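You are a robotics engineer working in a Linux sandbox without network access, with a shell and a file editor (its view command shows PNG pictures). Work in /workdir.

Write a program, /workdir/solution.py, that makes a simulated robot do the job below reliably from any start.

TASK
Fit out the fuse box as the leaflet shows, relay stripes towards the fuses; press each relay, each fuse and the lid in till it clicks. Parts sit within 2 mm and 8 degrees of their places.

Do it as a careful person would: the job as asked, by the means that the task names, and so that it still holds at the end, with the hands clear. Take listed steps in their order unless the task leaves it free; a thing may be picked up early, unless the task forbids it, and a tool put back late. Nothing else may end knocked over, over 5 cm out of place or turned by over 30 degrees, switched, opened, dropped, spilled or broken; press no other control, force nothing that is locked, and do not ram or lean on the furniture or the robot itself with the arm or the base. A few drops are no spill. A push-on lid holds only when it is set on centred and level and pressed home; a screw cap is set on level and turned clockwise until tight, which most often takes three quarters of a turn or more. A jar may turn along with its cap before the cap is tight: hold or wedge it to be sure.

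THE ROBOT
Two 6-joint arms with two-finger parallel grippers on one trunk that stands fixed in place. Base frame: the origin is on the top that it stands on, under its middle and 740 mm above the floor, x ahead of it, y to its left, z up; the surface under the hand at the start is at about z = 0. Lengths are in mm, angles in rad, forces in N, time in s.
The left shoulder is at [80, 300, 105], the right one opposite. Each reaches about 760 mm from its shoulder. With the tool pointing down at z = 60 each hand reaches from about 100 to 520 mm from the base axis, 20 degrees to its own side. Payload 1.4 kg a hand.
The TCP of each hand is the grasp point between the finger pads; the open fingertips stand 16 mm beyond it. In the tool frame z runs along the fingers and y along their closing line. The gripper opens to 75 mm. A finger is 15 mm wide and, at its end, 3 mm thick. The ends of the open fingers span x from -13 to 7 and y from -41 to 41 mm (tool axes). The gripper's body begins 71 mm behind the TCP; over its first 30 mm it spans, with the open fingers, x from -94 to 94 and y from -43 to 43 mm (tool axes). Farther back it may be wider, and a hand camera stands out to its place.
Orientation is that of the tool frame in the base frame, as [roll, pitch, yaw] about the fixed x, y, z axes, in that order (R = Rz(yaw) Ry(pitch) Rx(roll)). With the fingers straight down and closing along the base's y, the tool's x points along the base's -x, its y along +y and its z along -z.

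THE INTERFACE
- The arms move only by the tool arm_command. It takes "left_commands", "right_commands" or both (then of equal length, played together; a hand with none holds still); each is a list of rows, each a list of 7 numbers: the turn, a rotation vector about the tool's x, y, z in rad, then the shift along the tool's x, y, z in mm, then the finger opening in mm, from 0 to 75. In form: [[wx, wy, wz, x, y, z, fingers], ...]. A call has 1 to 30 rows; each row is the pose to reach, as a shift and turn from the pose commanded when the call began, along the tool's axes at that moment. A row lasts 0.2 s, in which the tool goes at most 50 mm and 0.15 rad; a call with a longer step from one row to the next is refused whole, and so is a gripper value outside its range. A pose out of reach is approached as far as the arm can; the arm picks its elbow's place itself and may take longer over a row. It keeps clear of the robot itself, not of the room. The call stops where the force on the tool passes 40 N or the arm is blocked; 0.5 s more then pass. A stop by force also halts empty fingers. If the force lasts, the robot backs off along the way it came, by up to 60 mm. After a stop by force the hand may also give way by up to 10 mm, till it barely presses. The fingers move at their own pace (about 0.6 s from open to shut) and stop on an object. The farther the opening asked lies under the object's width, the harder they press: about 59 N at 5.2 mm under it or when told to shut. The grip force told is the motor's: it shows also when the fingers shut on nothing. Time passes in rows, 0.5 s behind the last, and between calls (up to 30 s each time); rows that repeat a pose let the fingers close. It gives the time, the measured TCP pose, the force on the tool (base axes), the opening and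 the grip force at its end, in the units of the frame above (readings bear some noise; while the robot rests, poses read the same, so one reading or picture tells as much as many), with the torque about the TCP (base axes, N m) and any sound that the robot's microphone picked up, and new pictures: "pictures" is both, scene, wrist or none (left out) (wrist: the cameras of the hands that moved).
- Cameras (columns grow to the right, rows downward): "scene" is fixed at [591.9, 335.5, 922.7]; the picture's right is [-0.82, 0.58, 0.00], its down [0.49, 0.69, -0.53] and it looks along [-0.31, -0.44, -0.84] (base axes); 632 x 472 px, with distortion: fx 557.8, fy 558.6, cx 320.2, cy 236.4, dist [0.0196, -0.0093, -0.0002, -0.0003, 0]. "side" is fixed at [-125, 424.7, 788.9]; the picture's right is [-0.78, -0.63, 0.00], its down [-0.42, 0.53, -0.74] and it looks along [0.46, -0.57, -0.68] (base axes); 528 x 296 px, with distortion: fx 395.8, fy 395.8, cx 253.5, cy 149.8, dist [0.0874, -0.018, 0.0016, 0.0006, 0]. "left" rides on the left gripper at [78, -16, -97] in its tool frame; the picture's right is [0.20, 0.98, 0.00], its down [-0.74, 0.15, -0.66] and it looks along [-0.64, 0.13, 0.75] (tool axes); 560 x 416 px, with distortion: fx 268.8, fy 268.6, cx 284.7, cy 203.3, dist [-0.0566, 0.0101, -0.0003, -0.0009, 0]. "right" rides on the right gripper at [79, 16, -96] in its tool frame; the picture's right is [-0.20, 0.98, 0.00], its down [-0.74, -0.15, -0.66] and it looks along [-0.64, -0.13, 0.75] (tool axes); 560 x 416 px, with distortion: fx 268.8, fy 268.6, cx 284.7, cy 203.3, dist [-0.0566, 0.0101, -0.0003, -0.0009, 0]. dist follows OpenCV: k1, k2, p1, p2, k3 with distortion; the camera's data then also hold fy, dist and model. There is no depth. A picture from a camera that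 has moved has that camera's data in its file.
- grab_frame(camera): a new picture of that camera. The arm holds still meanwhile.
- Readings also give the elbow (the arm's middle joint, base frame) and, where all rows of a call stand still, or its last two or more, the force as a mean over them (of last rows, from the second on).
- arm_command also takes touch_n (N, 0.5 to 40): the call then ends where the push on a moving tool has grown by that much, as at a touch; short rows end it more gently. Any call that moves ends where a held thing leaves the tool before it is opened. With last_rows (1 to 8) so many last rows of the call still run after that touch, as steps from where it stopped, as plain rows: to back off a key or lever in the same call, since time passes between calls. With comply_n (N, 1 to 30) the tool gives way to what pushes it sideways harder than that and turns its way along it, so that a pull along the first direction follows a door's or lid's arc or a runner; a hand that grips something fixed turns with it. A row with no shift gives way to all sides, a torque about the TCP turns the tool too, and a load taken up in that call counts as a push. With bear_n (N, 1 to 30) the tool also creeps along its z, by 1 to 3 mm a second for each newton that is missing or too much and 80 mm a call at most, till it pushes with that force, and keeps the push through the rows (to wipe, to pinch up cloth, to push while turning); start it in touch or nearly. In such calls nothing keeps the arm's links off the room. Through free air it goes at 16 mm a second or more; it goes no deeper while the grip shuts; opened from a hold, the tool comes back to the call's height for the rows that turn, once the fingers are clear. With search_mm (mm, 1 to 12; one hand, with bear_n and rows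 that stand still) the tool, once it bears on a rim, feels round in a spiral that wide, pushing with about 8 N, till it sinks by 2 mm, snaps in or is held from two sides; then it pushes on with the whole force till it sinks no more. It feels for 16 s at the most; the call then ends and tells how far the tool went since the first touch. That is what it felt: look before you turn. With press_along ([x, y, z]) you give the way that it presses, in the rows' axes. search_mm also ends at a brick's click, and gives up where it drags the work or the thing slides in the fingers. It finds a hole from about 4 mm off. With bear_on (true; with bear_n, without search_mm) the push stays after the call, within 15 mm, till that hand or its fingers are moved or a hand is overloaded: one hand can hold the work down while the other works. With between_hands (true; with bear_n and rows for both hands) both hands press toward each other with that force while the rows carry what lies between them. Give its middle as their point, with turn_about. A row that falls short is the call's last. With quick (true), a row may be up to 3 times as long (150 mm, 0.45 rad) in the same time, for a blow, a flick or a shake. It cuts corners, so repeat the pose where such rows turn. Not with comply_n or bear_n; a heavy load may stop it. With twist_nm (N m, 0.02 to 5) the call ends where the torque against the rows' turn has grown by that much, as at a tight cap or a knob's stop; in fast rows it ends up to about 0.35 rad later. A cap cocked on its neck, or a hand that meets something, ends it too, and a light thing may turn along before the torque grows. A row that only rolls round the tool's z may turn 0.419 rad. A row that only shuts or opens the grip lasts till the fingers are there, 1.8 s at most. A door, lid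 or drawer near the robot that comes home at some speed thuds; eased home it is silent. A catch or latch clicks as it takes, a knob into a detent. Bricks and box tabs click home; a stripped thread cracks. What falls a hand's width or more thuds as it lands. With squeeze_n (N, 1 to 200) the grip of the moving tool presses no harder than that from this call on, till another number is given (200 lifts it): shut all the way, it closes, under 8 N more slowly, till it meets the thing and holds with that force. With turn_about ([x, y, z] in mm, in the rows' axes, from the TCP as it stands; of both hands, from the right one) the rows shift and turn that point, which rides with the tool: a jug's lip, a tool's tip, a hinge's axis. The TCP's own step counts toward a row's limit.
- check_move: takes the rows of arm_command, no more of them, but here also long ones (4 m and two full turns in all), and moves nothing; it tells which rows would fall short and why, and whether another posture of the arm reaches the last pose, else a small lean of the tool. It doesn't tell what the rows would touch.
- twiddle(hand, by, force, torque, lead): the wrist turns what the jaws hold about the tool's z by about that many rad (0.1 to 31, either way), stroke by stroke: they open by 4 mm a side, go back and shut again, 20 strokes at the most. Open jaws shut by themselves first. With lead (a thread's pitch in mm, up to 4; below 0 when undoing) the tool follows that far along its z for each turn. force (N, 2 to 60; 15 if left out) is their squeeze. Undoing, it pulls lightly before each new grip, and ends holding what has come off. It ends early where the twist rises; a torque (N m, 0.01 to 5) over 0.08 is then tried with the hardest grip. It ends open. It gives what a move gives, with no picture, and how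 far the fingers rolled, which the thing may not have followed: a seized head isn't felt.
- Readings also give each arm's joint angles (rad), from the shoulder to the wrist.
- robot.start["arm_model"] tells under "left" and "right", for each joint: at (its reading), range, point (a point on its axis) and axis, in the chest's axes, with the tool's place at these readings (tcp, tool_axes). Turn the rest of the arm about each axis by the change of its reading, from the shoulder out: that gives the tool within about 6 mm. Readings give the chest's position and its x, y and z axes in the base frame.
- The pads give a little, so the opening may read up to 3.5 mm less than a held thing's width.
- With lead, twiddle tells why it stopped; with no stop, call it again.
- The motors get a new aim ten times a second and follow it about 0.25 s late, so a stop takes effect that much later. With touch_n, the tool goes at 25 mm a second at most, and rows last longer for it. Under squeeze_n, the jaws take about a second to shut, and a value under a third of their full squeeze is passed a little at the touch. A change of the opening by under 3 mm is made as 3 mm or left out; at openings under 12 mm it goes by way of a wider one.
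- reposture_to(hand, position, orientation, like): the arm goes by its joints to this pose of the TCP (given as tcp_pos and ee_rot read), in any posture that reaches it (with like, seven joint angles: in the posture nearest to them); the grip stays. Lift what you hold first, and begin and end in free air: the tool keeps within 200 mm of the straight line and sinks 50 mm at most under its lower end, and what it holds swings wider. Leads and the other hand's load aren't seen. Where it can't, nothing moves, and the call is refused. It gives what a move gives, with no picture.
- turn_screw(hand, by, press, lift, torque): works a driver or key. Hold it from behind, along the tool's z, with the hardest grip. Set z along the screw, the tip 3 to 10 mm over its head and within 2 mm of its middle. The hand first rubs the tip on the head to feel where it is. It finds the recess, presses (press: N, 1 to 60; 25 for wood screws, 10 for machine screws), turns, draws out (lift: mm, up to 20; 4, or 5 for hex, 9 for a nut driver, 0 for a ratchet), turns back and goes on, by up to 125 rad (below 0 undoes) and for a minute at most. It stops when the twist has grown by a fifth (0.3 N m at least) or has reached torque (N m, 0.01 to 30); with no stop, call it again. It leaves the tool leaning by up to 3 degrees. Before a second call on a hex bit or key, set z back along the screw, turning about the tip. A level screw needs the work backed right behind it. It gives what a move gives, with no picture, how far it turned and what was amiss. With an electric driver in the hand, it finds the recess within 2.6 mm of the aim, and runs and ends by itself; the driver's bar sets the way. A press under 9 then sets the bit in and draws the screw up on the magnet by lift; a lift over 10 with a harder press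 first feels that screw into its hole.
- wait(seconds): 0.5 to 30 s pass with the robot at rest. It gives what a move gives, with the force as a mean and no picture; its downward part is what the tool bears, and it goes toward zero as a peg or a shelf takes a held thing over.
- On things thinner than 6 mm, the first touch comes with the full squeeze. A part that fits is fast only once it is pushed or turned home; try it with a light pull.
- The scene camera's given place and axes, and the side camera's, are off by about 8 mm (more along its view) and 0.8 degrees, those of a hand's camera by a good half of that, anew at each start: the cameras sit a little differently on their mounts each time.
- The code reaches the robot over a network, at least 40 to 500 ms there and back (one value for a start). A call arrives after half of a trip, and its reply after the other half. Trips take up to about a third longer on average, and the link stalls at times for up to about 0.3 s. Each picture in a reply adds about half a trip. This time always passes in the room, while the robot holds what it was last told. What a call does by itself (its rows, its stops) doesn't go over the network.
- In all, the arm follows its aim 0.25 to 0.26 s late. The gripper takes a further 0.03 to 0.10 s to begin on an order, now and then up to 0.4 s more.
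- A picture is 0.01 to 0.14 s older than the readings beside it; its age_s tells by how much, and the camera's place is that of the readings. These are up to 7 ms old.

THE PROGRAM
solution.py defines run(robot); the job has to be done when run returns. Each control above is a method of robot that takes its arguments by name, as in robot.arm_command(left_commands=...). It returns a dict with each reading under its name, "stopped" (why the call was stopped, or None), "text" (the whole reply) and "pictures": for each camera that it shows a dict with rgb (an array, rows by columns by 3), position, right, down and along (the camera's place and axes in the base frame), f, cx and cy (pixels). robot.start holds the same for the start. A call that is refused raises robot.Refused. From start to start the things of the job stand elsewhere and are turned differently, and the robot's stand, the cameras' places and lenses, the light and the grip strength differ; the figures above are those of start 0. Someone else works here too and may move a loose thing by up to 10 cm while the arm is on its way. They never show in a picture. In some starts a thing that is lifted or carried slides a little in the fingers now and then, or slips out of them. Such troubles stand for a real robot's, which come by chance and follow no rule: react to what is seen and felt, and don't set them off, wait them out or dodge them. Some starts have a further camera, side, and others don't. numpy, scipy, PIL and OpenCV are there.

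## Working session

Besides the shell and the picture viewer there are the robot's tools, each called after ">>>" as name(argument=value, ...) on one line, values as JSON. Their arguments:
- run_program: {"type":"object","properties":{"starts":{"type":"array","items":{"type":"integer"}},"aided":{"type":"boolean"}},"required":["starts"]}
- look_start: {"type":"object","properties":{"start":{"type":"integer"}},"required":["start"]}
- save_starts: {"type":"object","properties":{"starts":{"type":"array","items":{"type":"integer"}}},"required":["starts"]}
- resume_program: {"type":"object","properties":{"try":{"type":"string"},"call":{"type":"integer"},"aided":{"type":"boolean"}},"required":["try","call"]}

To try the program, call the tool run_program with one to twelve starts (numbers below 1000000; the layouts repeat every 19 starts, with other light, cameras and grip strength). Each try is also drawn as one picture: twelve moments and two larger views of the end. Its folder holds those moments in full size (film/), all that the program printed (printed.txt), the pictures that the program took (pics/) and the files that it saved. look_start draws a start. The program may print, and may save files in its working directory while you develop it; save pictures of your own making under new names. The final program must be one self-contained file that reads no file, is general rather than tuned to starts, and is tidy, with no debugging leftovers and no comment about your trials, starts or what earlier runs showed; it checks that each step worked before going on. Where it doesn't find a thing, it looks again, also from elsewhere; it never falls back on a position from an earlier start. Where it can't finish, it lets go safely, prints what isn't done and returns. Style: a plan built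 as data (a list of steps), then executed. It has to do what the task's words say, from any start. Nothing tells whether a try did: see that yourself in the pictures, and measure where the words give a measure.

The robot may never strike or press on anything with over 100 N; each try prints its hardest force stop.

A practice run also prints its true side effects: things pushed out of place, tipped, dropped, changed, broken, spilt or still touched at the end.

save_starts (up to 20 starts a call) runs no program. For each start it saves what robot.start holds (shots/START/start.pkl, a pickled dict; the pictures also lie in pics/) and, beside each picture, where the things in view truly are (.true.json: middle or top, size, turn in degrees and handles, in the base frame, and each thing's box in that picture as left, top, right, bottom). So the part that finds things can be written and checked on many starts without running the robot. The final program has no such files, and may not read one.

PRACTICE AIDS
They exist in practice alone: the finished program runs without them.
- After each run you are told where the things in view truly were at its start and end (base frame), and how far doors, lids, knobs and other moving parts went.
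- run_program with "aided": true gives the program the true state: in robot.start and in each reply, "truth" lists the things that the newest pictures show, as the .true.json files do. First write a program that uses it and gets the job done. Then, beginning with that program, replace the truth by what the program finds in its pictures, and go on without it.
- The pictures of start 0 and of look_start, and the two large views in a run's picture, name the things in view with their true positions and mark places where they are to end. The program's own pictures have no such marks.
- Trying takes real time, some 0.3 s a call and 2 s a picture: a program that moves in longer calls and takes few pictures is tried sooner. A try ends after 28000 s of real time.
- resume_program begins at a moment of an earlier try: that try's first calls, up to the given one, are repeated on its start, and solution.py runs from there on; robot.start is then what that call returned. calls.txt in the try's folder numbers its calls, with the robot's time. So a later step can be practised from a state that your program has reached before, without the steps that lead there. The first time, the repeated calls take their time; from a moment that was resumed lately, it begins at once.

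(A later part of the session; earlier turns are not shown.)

```bash
cd /workdir; cat src/b_facts.py src/c_thing.py src/f_rig.py
```

```text
# ------------------------------------------------------ the job and its things

FUSES = ("red", "yellow", "green", "blue", "yellow", "orange", "green", "red")  # from the red tab
RELAYS = ("grey", "white", "grey", "teal")
KINDS = {**dict.fromkeys(FUSES, "fuse"), **dict.fromkeys(RELAYS, "relay"), "black": "lid"}  # by colour

# The box's frame lies in the middle of its top, x away from the red tab, y towards the relays.
BOX_HEIGHT = 50.0
SOCKETS = {"fuse": [shift((i - 3.5) * 31, -27) for i in range(8)],
           "relay": [shift((i - 1.5) * 62, 30) for i in range(4)],
           "lid": [planar(0, 0, math.pi / 2, 38)]}
OUTLINE = {"fuse": (5.95, 16.25), "relay": (15.7, 15.8)}  # half sizes of the printed frames

# A thing's frame lies under its body, z towards its head, a relay's stripe at -y; when it is
# seated, that is its socket's frame. The lid's body is its handle, which is black.
BODY = {"fuse": (8.6, 29.0, 22.0), "relay": (28.0, 28.0, 26.0), "lid": (14.0, 70.0, 14.0)}
PINS = {"fuse": 12.0, "relay": 11.0, "lid": 48.0}  # how far the thing reaches below its body
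STROKE = {"fuse": 12.0, "relay": 11.0, "lid": 10.0}  # from the first touch to the seat
PLAYS = {"fuse": (0.5, 0.8), "relay": (0.55, 0.55), "lid": (2.0, 2.0)}  # how far off it still goes in
DROOP = {"fuse": 0.0, "relay": 0.0, "lid": 5.0}  # of an arm that carries it
LID_TOP = 57.0  # while it waits on its board

HOLDER = (122.5, 95.0, 20.0)  # half sizes and height of the board that holds parts
SLOTS = {"fuse": [(x, y, 13, 1.8) for x in (-92, -29.3) for y in (-67.5, -22.5, 22.5, 67.5)],
         "relay": [(x, y, 11, 10.3) for x in (32, 92) for y in (-31.7, 31.7)]}


class Trouble(Exception):
    """A step did not go as it should."""


# ------------------------------------------------------- the parts in a picture

# Each colour as a wedge of tones: where it points, its way and spread in degrees, and its least depth.
HUES = {"red": ((0.03, -0.08), 34, 12, 0.42), "orange": ((0.42, 0), 83, 10, 0.55), "yellow": ((0.06, 0.1), 89, 11, 0.53),
        "green": ((0.4, 0.2), 177, 18, 0.62), "teal": ((0.05, 0.15), 213, 14, 0.25), "blue": ((0.05, 0.15), 245, 14, 0.45)}
# What has no hue: its range of lightness, and how much like wood it may look.
SHADES = {"black": (-9, -0.45, 0.4), "grey": (-1.0, 9, 0.24), "white": (-1.0, 9, 0.24), "metal": (-9, 9, 0.24)}


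def ramp(x, start, end):
    return np.clip((x - start) / (end - start), 0, 1)


def likeness(tones, colour):
    """How much tones look like a colour, from 0 to 1."""
    if colour in SHADES:
        red, warm, light = np.moveaxis(tones, -1, 0)
        low, high, warmest = SHADES[colour]
        plain = ramp(0.4 * red + 0.92 * warm, warmest, warmest - 0.14) * ramp(np.hypot(red, warm), 0.45, 0.3)
        return plain * ramp(light, low - 0.15, low + 0.15) * ramp(light, high + 0.15, high - 0.15)
    tip, hue, width, least = HUES[colour]
    red, warm = np.moveaxis(tones[..., :2] - np.float32(tip), -1, 0)
    off = abs((np.degrees(np.arctan2(warm, red)) - hue + 180) % 360 - 180)
    return ramp(off, 1.3 * width, 0.7 * width) * ramp(np.hypot(red, warm), 0.75 * least, 1.25 * least)


def own_likeness(tones, colour, held):
    """As likeness; the shade of a hand leaves less to tell a held thing's colour by."""
    if not held:
        return likeness(tones, colour)
    return 0.3 + 0.7 * likeness(tones, "metal" if colour in ("grey", "white") else colour)


class Cuboid:
    """Points on the twelve edges of a body that stands on its frame's xy plane."""

    def __init__(self, size, rounding):
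        self.half, self.rounding = np.array(size) / 2, rounding
        self.middle = np.array([0, 0, self.half[2]])
        signs, ways, places = [], [], []
        for axis, a, b in itertools.product(range(3), (-1, 1), (-1, 1)):
            for t in np.linspace(-1, 1, 2 + min(int(size[axis] / 4), 10)) * (self.half[axis] - 2):
                signs.append(np.roll([0, a, b], axis))
                ways.append(np.eye(3)[axis])
                places.append(ways[-1] * t)
        self.signs, self.ways = np.array(signs), np.array(ways)
        self.points = self.middle + self.signs * (self.half - rounding) + places

    def outline(self, picture, frames):
        """For each frame: the edges' pixels, their outward normals, and their share in the outline."""
        seen = inv(picture.pose) @ frames
        eyes = inv(seen)[..., None, :3, 3] - self.middle
        facing = (self.signs * eyes > self.half - self.rounding).sum(-1)
        local = place(seen, self.points)
        at = picture.project(local)
        along = picture.project(place(seen, self.points + self.ways)) - at
        lengths = np.linalg.norm(along, axis=-1) + 1e-9
        normals = along[..., ::-1] * [1, -1] / lengths[..., None]
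        normals *= np.sign(((at - picture.project(place(seen, [self.middle]))) * normals).sum(-1))[..., None]
        scale = picture.focal[0] / np.maximum(local[..., 2], 30)
        return at + normals * (self.rounding * scale)[..., None], normals, (facing == 1) * np.minimum(lengths / scale, 1)


SHAPES = {"fuse": Cuboid(BODY["fuse"], 0.3), "relay": Cuboid(BODY["relay"], 1.0), "lid": Cuboid(BODY["lid"], 1.2)}


def outline_scores(picture, kind, colour, frames, shown=None, held=False):
    """How well a body's outline fits the picture at each of the frames, from 0 to 1."""
    at, normals, shares = SHAPES[kind].outline(picture, frames)
    shares = shares * (sample(picture.free, at) if shown is None else shown)
    inner, outer = (sample(picture.tones, at + step * normals) for step in (-2, 2))
    contrast = ramp(np.linalg.norm((inner - outer) * np.float32([1, 1, 0.6]), axis=-1), 0.03, 0.3)
    fits = own_likeness(inner, colour, held) * contrast * (1 - (0.3 if colour in SHADES else 0.8) * likeness(outer, colour))
    return (fits * shares).sum(-1) / np.maximum(shares.sum(-1), 12)


FIXED = 1e-4  # the spread of what a fit is to leave alone


def fit_outline(picture, kind, colour, T, spread, axes, held=False):
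    """Moves the frame T onto the body's outline, by about `spread` along `axes`; also gives the share that fits."""
    shape, x, spread = SHAPES[kind], np.zeros(7), np.r_[spread, 0.3]  # the last: pixels by which blur widens it
    image = blur(picture.rgb.astype(np.float32), 0.5)

    def moved(x):
        return T @ axes @ frame(x) @ inv(axes)

    for reach in (2.5, 1.5):
        at, normals, shares = shape.outline(picture, moved(x))
        used = (shares > 0.15) & picture.sees(shape.points + 0.5 * shape.signs * [1, 0, 1], moved(x))
        if used.sum() < 8:
            return T, 0.0
        at, normals, shares = at[used], normals[used], shares[used]
        cut = profiles(image, at, normals, reach + 1.25)
        offsets, heights = peaks(np.linalg.norm(cut[:, 6:] - cut[:, :-6], axis=-1))
        goal = at + normals * offsets[:, None]
        own = own_likeness(sample(picture.tones, (goal - 2.5 * normals)[None])[0], colour, held)
        weights = ramp(heights, 4, 14) * ramp(own, 0.05, 0.4) * (abs(offsets) < reach + 0.25)

        def misses(x):
            seen = shape.outline(picture, moved(x))[0][used]
            return np.r_[(((seen - goal) * normals).sum(1) + x[6]) * weights * np.sqrt(shares), 0.6 * x / spread]

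        fit = least_squares(misses, x, loss=edge_loss(len(goal)), f_scale=reach / 3, x_scale=spread, max_nfev=10)
        x = fit.x
    return moved(x), np.average(weights * (abs(fit.fun[:-7]) < 0.8), weights=shares)


def rests(kind):
    """The ways in which a part can rest, as frames from the point of the surface under its body."""
    thick, _, tall = BODY[kind]
    return {"flat": shift(tall / 2, 0, thick / 2) @ turn(1, -math.pi / 2), "sunk": np.eye(4),
            "upright": shift(z=PINS[kind]), "inverted": shift(z=tall) @ turn(1, math.pi)}


def tones_at(picture, kind, T, points, beside=False):
    """The tones at points of a part; NaN where they are hidden, or not seen `beside` its body."""
    shape, seen = SHAPES[kind], inv(picture.pose) @ T
    body = solid(place(seen, shape.middle + (shape.half - 0.3) * CORNERS))
    shown = picture.sees(points, T) & ~shaded(place(seen, points) * (2 if beside else 1), [body])
    return np.where(shown[:, None], sample(picture.tones, picture.pixels(points, T)[None])[0], np.nan)


def pin_score(picture, kind, T):
    """How clearly the pins show where the frame puts them, from 0 to 1."""
    x, own, beside = (0, [-8.25, -8.25, 8.25, 8.25], [-15, -1, 1, 15]) if kind == "fuse" else (6, [-6, -2, 2, 6], [-15, -16, 16, 15])
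    on, off = (tones_at(picture, kind, T, np.stack(grid([x], y, [-4, -6, -8, -10]), -1), True) for y in (own, beside))
    metal = likeness(on, "metal")
    marks = metal * (1 - likeness(off, "metal") + ramp(np.linalg.norm(on - off, axis=1), 0.05, 0.35)) / 2
    return np.nansum(marks) / max(np.isfinite(marks).sum(), 6)


def stripe_scores(picture, T):
    """How much darker than the rest the head of a relay is at the stripe's place, for each quarter turn."""
    points = np.stack(grid(np.linspace(-6, 6, 5), [-10.3, -9.5, -8.7], [BODY["relay"][2]]), -1)
    lights = np.array([tones_at(picture, "relay", T @ turn(2, k * math.pi / 2), points)[:, 2] for k in range(4)])
    counts = np.isfinite(lights).sum(1)
    means = np.where(counts >= 6, np.nansum(lights, 1) / np.maximum(counts, 1), np.nan)
    if np.isfinite(means).sum() < 3:
        return np.zeros(4)
    return np.nan_to_num([np.nanmin(np.delete(means, k)) - means[k] for k in range(4)])


def find_stripe(picture, T):
    """The true frame of a relay whose head is seen from close by near the frame T, or None if its stripe doesn't show."""
    x, y, quarters = grid(np.arange(-1.5, 1.6, 0.5), np.arange(-6, 6.1, 0.4), np.arange(4))
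    frames = picture.pose @ shift(x, y) @ inv(picture.pose) @ T @ turn(2, quarters * math.pi / 2)

    def light(xs, ys):
        points = np.stack(grid(xs, ys, [BODY["relay"][2]]), -1)
        return sample(picture.tones[..., 2], picture.pixels(points, frames)).mean(1)

    bar = np.max([light([x - 2, x, x + 2], [-10.5, -8.5]) for x in (-7, 0, 7)], 0)
    ends = np.min([light([x], [-10.5, -9.5, -8.5]) for x in (-12.4, 12.4)], 0) - bar
    beside = np.min([light([x - 3, x, x + 3], [-5, -3]) for x in (-5, 5)], 0) - bar
    letters = light(np.arange(-8, 9, 2), [2, 4]) - bar
    scores = np.min([beside, 2 * ends, 3 * letters], 0) + 0.2 * ends
    second, best = np.sort(scores.reshape(-1, 4).max(0))[-2:]
    return frames[scores.argmax()] if best > max(0.18, second + 0.12) else None


def grey_or_white(pictures, T):
    """The colour of a plain relay, by how much lighter its upper face is than the wood round it."""
    middle, ways = spot(T, SHAPES["relay"].middle), np.linspace(0, 2 * math.pi, 40)
    face = middle + np.stack(grid(*[np.linspace(-9, 9, 7)] * 2, [13]), -1)
    ring = middle + np.c_[45 * np.cos(ways), 45 * np.sin(ways), np.full(40, -13)]
    leads = []
    for picture in pictures:
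        own, around = (sample(picture.tones, picture.pixels(points)[None])[0, :, 2] for points in (face, ring))
        wood = around[picture.sees(ring) & (around > -0.6)]
        leads.append(np.percentile(own, 70) - (np.percentile(wood, 60) if len(wood) > 8 else 0.05))
    return "white" if np.mean(leads) > 0.18 else "grey"


def way_round(picture, kind, T, pose):
    """Of the turns about the upright that leave a body's outline alike, the one that its marks bear out, and how clearly."""
    if pose == "inverted" or pose != "flat" and kind != "relay":
        return T, 0.3
    turns, middle = 4 if kind == "relay" else 2, spot(T, SHAPES[kind].middle)
    frames = planar(*middle[:2], np.arange(turns) * 2 * math.pi / turns) @ shift(*-middle[:2]) @ T
    if pose != "flat":
        marks = 0.6 * ramp(stripe_scores(picture, T), 0.05, 0.3)
    else:
        marks = np.array([pin_score(picture, kind, each) for each in frames])
        way = picture.pose[:3, 3] - middle
        for k in np.flatnonzero((frames[:, :3, 2] @ way > 0.25 * np.linalg.norm(way)) & (kind == "relay")):
            marks[k] += 0.15 * ramp(stripe_scores(picture, frames[k]).max(), 0.15, 0.35)
    return frames[marks.argmax()], marks.max() - np.sort(marks)[-2]


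def locate(picture, kind, colour, near, poses):
    """The frame of a part that rests in one of the poses near a point of a surface, and how well it fits."""
    steps, found = np.arange(-9, 9.1, 1.5), []
    x, y, yaw = grid(steps, steps, rad(np.arange(0, 90 if kind == "relay" else 180, 6)))
    for pose in poses:
        frames = planar(near[0] + x, near[1] + y, yaw, near[2]) @ rests(kind)[pose]
        T, _ = fit_resting(picture, kind, colour, frames[outline_scores(picture, kind, colour, frames).argmax()])
        T, mark = way_round(picture, kind, T, pose)
        found.append((outline_scores(picture, kind, colour, T[None])[0] + 0.5 * min(mark, 0.5), mark, T))
    _, mark, T = max(found, key=lambda each: each[0])
    T, share = fit_resting(picture, kind, colour, T)
    return T, share * ramp(mark, 0, 0.2)


def fit_resting(picture, kind, colour, T):
    """As fit_outline, for a thing that can only slide and turn on its surface."""
    upward = abs(T[2, :3]) > 0.7
    return fit_outline(picture, kind, colour, T, np.r_[np.where(upward, 0.1, FIXED), np.where(upward, FIXED, 4)], shift(*SHAPES[kind].middle))


def locate_held(picture, thing, tool):
    """The frame on a tool of a thing that may have slid between its pads, and how well it fits."""
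    colour, shape, T = thing.colour, SHAPES[thing.kind], tool @ thing.T
    ray = thing.middle - (inv(tool) @ picture.pose)[:3, 3]
    axes = tool @ turn(1, math.atan2(ray[0], ray[2]))  # a slide along their z doesn't show
    slides = np.arange(-12, 12.1, 0.5)
    frames = axes @ shift(slides) @ inv(axes) @ T
    shown = picture.sees(shape.points + 0.5 * shape.signs * [1, 0, 1], T)
    costs = 0.09 * ramp(abs(slides), 0.5, 2.5) + 0.004 * abs(slides)
    T = frames[(outline_scores(picture, thing.kind, colour, frames, shown, True) - costs).argmax()]
    T, share = fit_outline(picture, thing.kind, colour, T, [FIXED] * 3 + [0.5, 0.3, FIXED], inv(T) @ axes, True)
    return inv(tool) @ T, share


def locate_offered(picture, thing, T):
    """The frame of a thing that the other hand holds near the frame T, and how well it fits."""
    colour, shape = thing.colour, SHAPES[thing.kind]
    x, y = grid(*[np.arange(-7, 7.1, 1)] * 2)
    frames = picture.pose @ shift(x, y) @ inv(picture.pose) @ T
    shown = picture.sees(shape.points + 0.5 * shape.signs, T)
    T = frames[(outline_scores(picture, thing.kind, colour, frames, shown, True) - 0.015 * np.hypot(x, y)).argmax()]
    return fit_outline(picture, thing.kind, colour, T, [FIXED] * 3 + [1, 1, 0.1], inv(T) @ picture.pose, True)


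# ------------------------------------------------------------------ moving

def paced(way, side, stride):
    """Rows along a way of joint angles: eased at both ends, `stride` mm at the most."""
    frames = forward(side, way)
    moves = np.linalg.norm(np.diff(frames[:, :3, 3], axis=0), axis=1) / stride
    turns = Rotation.from_matrix(np.swapaxes(frames[:-1, :3, :3], 1, 2) @ frames[1:, :3, :3]).magnitude() / 0.135
    covered = np.r_[0, np.cumsum(np.maximum(moves, turns) + 1e-9)]
    count = math.ceil(covered[-1] + (1 if covered[-1] > 1.5 else 0))
    speeds = np.ones(count)
    speeds[[0, -1]] = 0.5
    marks = np.cumsum(speeds) / speeds.sum() * covered[-1]
    return np.stack([np.interp(marks, covered, joint) for joint in way.T], -1)


class Rig:
    """Both arms, their way to the robot and the blocks that they keep clear of."""

    def __init__(self, robot):
        self.robot = robot
        self.left, self.right = self.arms = [Arm("left"), Arm("right")]
        self.routes = 0
        self.clicked = False  # whether the last that was heard of a push fit was that it took
        self.note(robot.start)

    def note(self, reply):
        for sound in re.findall("snap|pop", str(reply.get("heard"))):
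            self.clicked = sound == "snap"
        for arm in self.arms:
            arm.read(reply)

    def other(self, arm):
        return self.right if arm is self.left else self.left

    def blocks(self, without=()):
        raise NotImplementedError

    def room_at(self, arm, without=(), alone=False, fingers=True, shy=15):
        """A function that tells, for joint angles, how many mm the arm and its load stay clear.

        The robot keeps a distance from its own body, which is allowed for with `shy` mm.
        """
        blocks = self.blocks(without)
        others, other_radii = arm_balls(self.other(arm), self.other(arm).q)
        coarse = (other_radii > 5) | (np.arange(len(others)) % 5 == 0)
        others, other_radii = others[coarse], np.maximum(other_radii[coarse], 7)

        def room(q):
            points, radii = arm_balls(arm, q, fingers)
            least = np.minimum(body_room(points, radii) - shy, barred_room(arm, q))
            points, radii = points[..., 3:, :], radii[3:]
            least = np.min([least, distance(points, radii, blocks), (points[..., 2] - radii).min(-1)], 0)
            return least if alone else np.minimum(least, apart(points, radii, others, other_radii) - 5)

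        return room

    def send(self, arm, path, trembling=0, then=()):
        """Plays rows of joint angles; gives the reason why they were stopped, if they were.

        A tremor that dies away is laid on the last so many rows; the rows `then` follow these.
        """
        swings = np.r_[np.zeros(len(path) - trembling), np.linspace(1, 0, trembling), np.zeros(len(then))]
        path = np.vstack([path, *then])
        shaken = path + np.outer(swings * (-1) ** np.arange(len(path)), TREMOR)
        for k in range(0, len(path), 30):
            piece = shaken[k:k + 30]
            try:
                reply = self.robot.arm_command(**{arm.name + "_commands": arm.rows(piece)})
            except self.robot.Refused as refusal:
                arm.aim = None
                raise Trouble(f"a move was refused: {refusal}") from refusal
            stop = reply["stopped"] or next((why for key, why in reply.items() if "out of reach" in key), None)
            known = not stop and arm.aim is not None
            if known:
                arm.passed(path[k:k + 30])
            arm.aim = forward(arm.side, piece[-1]) if known else None
            self.note(reply)
            if stop:
                return stop
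        return None

    def permitted(self, arm, path):
        """Whether the robot would take these joint angles; it is asked where they come near its body."""
        if body_room(*arm_balls(arm, path)).min() > 60:
            return True
        path = path[np.linspace(0, len(path) - 1, min(len(path), 30)).round().astype(int)]
        try:
            short = re.search(r"\(row (\d+):", self.robot.check_move(**{arm.name + "_commands": arm.rows(path)})["text"])
        except self.robot.Refused:
            return True
        if short:
            arm.barred.append(path[int(short[1]) - 1])
        return not short

    def anchor(self, arm):
        """Commands the pose that the arm is in, so that the command is known again; in free air only."""
        aim = forward(arm.side, np.clip(arm.q, JOINT_LOW + 0.02, JOINT_HIGH - 0.02))
        try:
            self.note(self.robot.reposture_to(
                hand=arm.name, position=aim[:3, 3].tolist(), like=np.insert(arm.q, 2, 0).tolist(),
                orientation=Rotation.from_matrix(aim[:3, :3]).as_euler("xyz").tolist()))
            arm.aim = aim
        except self.robot.Refused:
            arm.aim = None

    def aimed(self, arm):
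        """The joint angles from which the next move starts."""
        return arm.q if arm.aim is None else inverse(arm.side, arm.aim)

    def way_to(self, arm, goal, margin=14, then=None):
        """Rows of a free way to a frame, from which the arm can go straight on to the frame `then`."""
        if arm.slack(goal) < 0:
            raise Trouble("out of reach")
        if arm.aim is None:
            self.anchor(arm)
        last = arm.joints(blend(goal, goal if then is None else then, 4))
        for _ in range(5):
            if barred_room(arm, last).min() < 0:
                break
            self.routes += 1
            corners = route(self.aimed(arm), arm.joints(goal), self.room_at(arm), margin, self.routes)
            legs = [paced(np.linspace(a, b, 60), arm.side, 42) for a, b in zip(corners, corners[1:])]
            path = np.vstack([row for leg in legs for row in (leg, leg[-1:])])
            if self.permitted(arm, np.vstack([path, last])):
                return path
        raise Trouble("too near the robot's body")

    def travel(self, arm, goal, margin=14, then=None):
        stop = self.send(arm, self.way_to(arm, goal, margin, then))
        if stop:
            raise Trouble(f"stopped on the way: {stop}")

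    def straight(self, arm, goal, stride):
        """Rows of the straight way to a frame."""
        start = self.aimed(arm)
        way = np.vstack([start, arm.joints(blend(arm.links(start)[-1], goal, 24))])
        if not np.isfinite(way).all():
            raise Trouble("out of reach")
        return paced(way, arm.side, stride)

    def line(self, arm, goal, stride=20):
        """Goes straight to a frame; gives the reason why it was stopped, if it was."""
        return self.send(arm, self.straight(arm, goal, stride))

    def ease(self, arm, goal, stride=20):
        """As line, but comes to rest closer to the frame than friction would let it."""
        way = self.straight(arm, goal, stride)
        return self.send(arm, np.vstack([way, np.tile(way[-1], (12, 1))]), 12)

    def grip(self, arm, opening):
        if opening != arm.jaws:
            arm.jaws = opening
            self.send(arm, np.array([self.aimed(arm)]))

    def rise(self, arm, height):
        """Goes up, at first straight, also where the command lies deeper than the tool."""
        bottom = arm.tool[2, 3]
        for _ in range(4):
            lack = bottom + height - arm.tool[2, 3]
            start = arm.links(self.aimed(arm))[-1]
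            steps = [step for step in np.arange(lack + 3, 5, -6) if arm.slack(shift(z=step) @ start) > 0.03]
            goal = shift(z=steps[0]) @ start if steps else arm.over(start, lack + 3)
            if lack < 6 or arm.slack(goal) < 0:
                break
            if self.line(arm, goal, 14) and arm.load is not None and arm.tool[2, 3] < bottom + 20:
                raise Trouble(f"the {arm.load.colour} {arm.load.kind} can't be lifted")
        if arm.aim is None:
            self.anchor(arm)

    def picture(self, arm):
        picture = Picture(self.robot.grab_frame(camera=arm.name)["pictures"][arm.name], arm.tool @ arm.mount)
        corners = arm_corners(arm, True) + arm_corners(self.other(arm), False)
        solids = [solid(place(inv(picture.pose), points)) for points in corners]
        picture.solids = [planes for planes in solids if planes[:, 3].max() > 20]  # nearer ones are too coarse
        picture.arm, picture.q = arm, arm.q
        if all(each.load is None for each in self.arms):  # else it shows little of the table
            arm.casts.append(picture.wood[:2] - WOOD)
        picture.cast = np.median(arm.casts, 0)
        return picture

    def viewpoints(self, arm, target, distances, margin=25):
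        """Free tool frames from which the camera has the target in clear view, and how steeply each looks."""
        yaw, tilt, roll, far = grid(rad(np.arange(0, 360, 15)), rad(np.arange(-45, 46, 15)), rad(np.arange(-30, 31, 15)), distances)
        frames = turn(2, yaw) @ turn(0, roll) @ DOWN @ turn(1, tilt)
        sights = frames[:, :3, :3] @ arm.mount[:3, :3] @ [0, -0.26, 0.966]
        eyes = target - sights * far[:, None]
        frames[:, :3, 3] = eyes - frames[:, :3, :3] @ arm.mount[:3, 3]
        good = (sights[:, 2] < -0.55) & (arm.slack(frames) > 0.1)
        frames, sights, eyes = frames[good], sights[good], eyes[good]
        q = arm.joints(frames)
        good = self.room_at(arm)(q) > margin
        others = arm_balls(self.other(arm), self.other(arm).q)
        middles, radii = arm_balls(arm, q)
        for k in np.flatnonzero(good):
            good[k] = not (hidden(eyes[k], target[None], middles[k, :16], radii[:16] + 25)[0]
                           or hidden(eyes[k], target[None], others[0], others[1] + 25)[0])
        ways = target + (eyes[:, None] - target) * np.linspace(0.25, 0.9, 8)[:, None]
        good &= distance(ways, 0, self.blocks(("unknown",))) > 12
        return frames[good], -sights[good, 2]

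    def face(self, arm, target, distances, margin=25, unlike=()):
        """Takes the camera to a steep view of the target that isn't far to go, nor like the given postures."""
        frames, steep = self.viewpoints(arm, np.array(target, float), distances, margin)
        if not len(frames):
            raise Trouble("no place to look from")
        q = arm.joints(frames)
        scores = 3 * steep - 0.3 * np.linalg.norm((q - arm.q) * [1, 1, 1, 0.6, 0.6, 0.3], axis=1)
        scores += np.random.default_rng(self.routes).normal(0, 0.08, len(scores))
        if len(unlike):
            scores += 3 * np.linalg.norm((q[:, None] - unlike) * [1.5, 1.5, 1.5, 1, 1.3, 0.5], axis=-1).min(1)
        self.travel(arm, frames[scores.argmax()], margin - 5)
```

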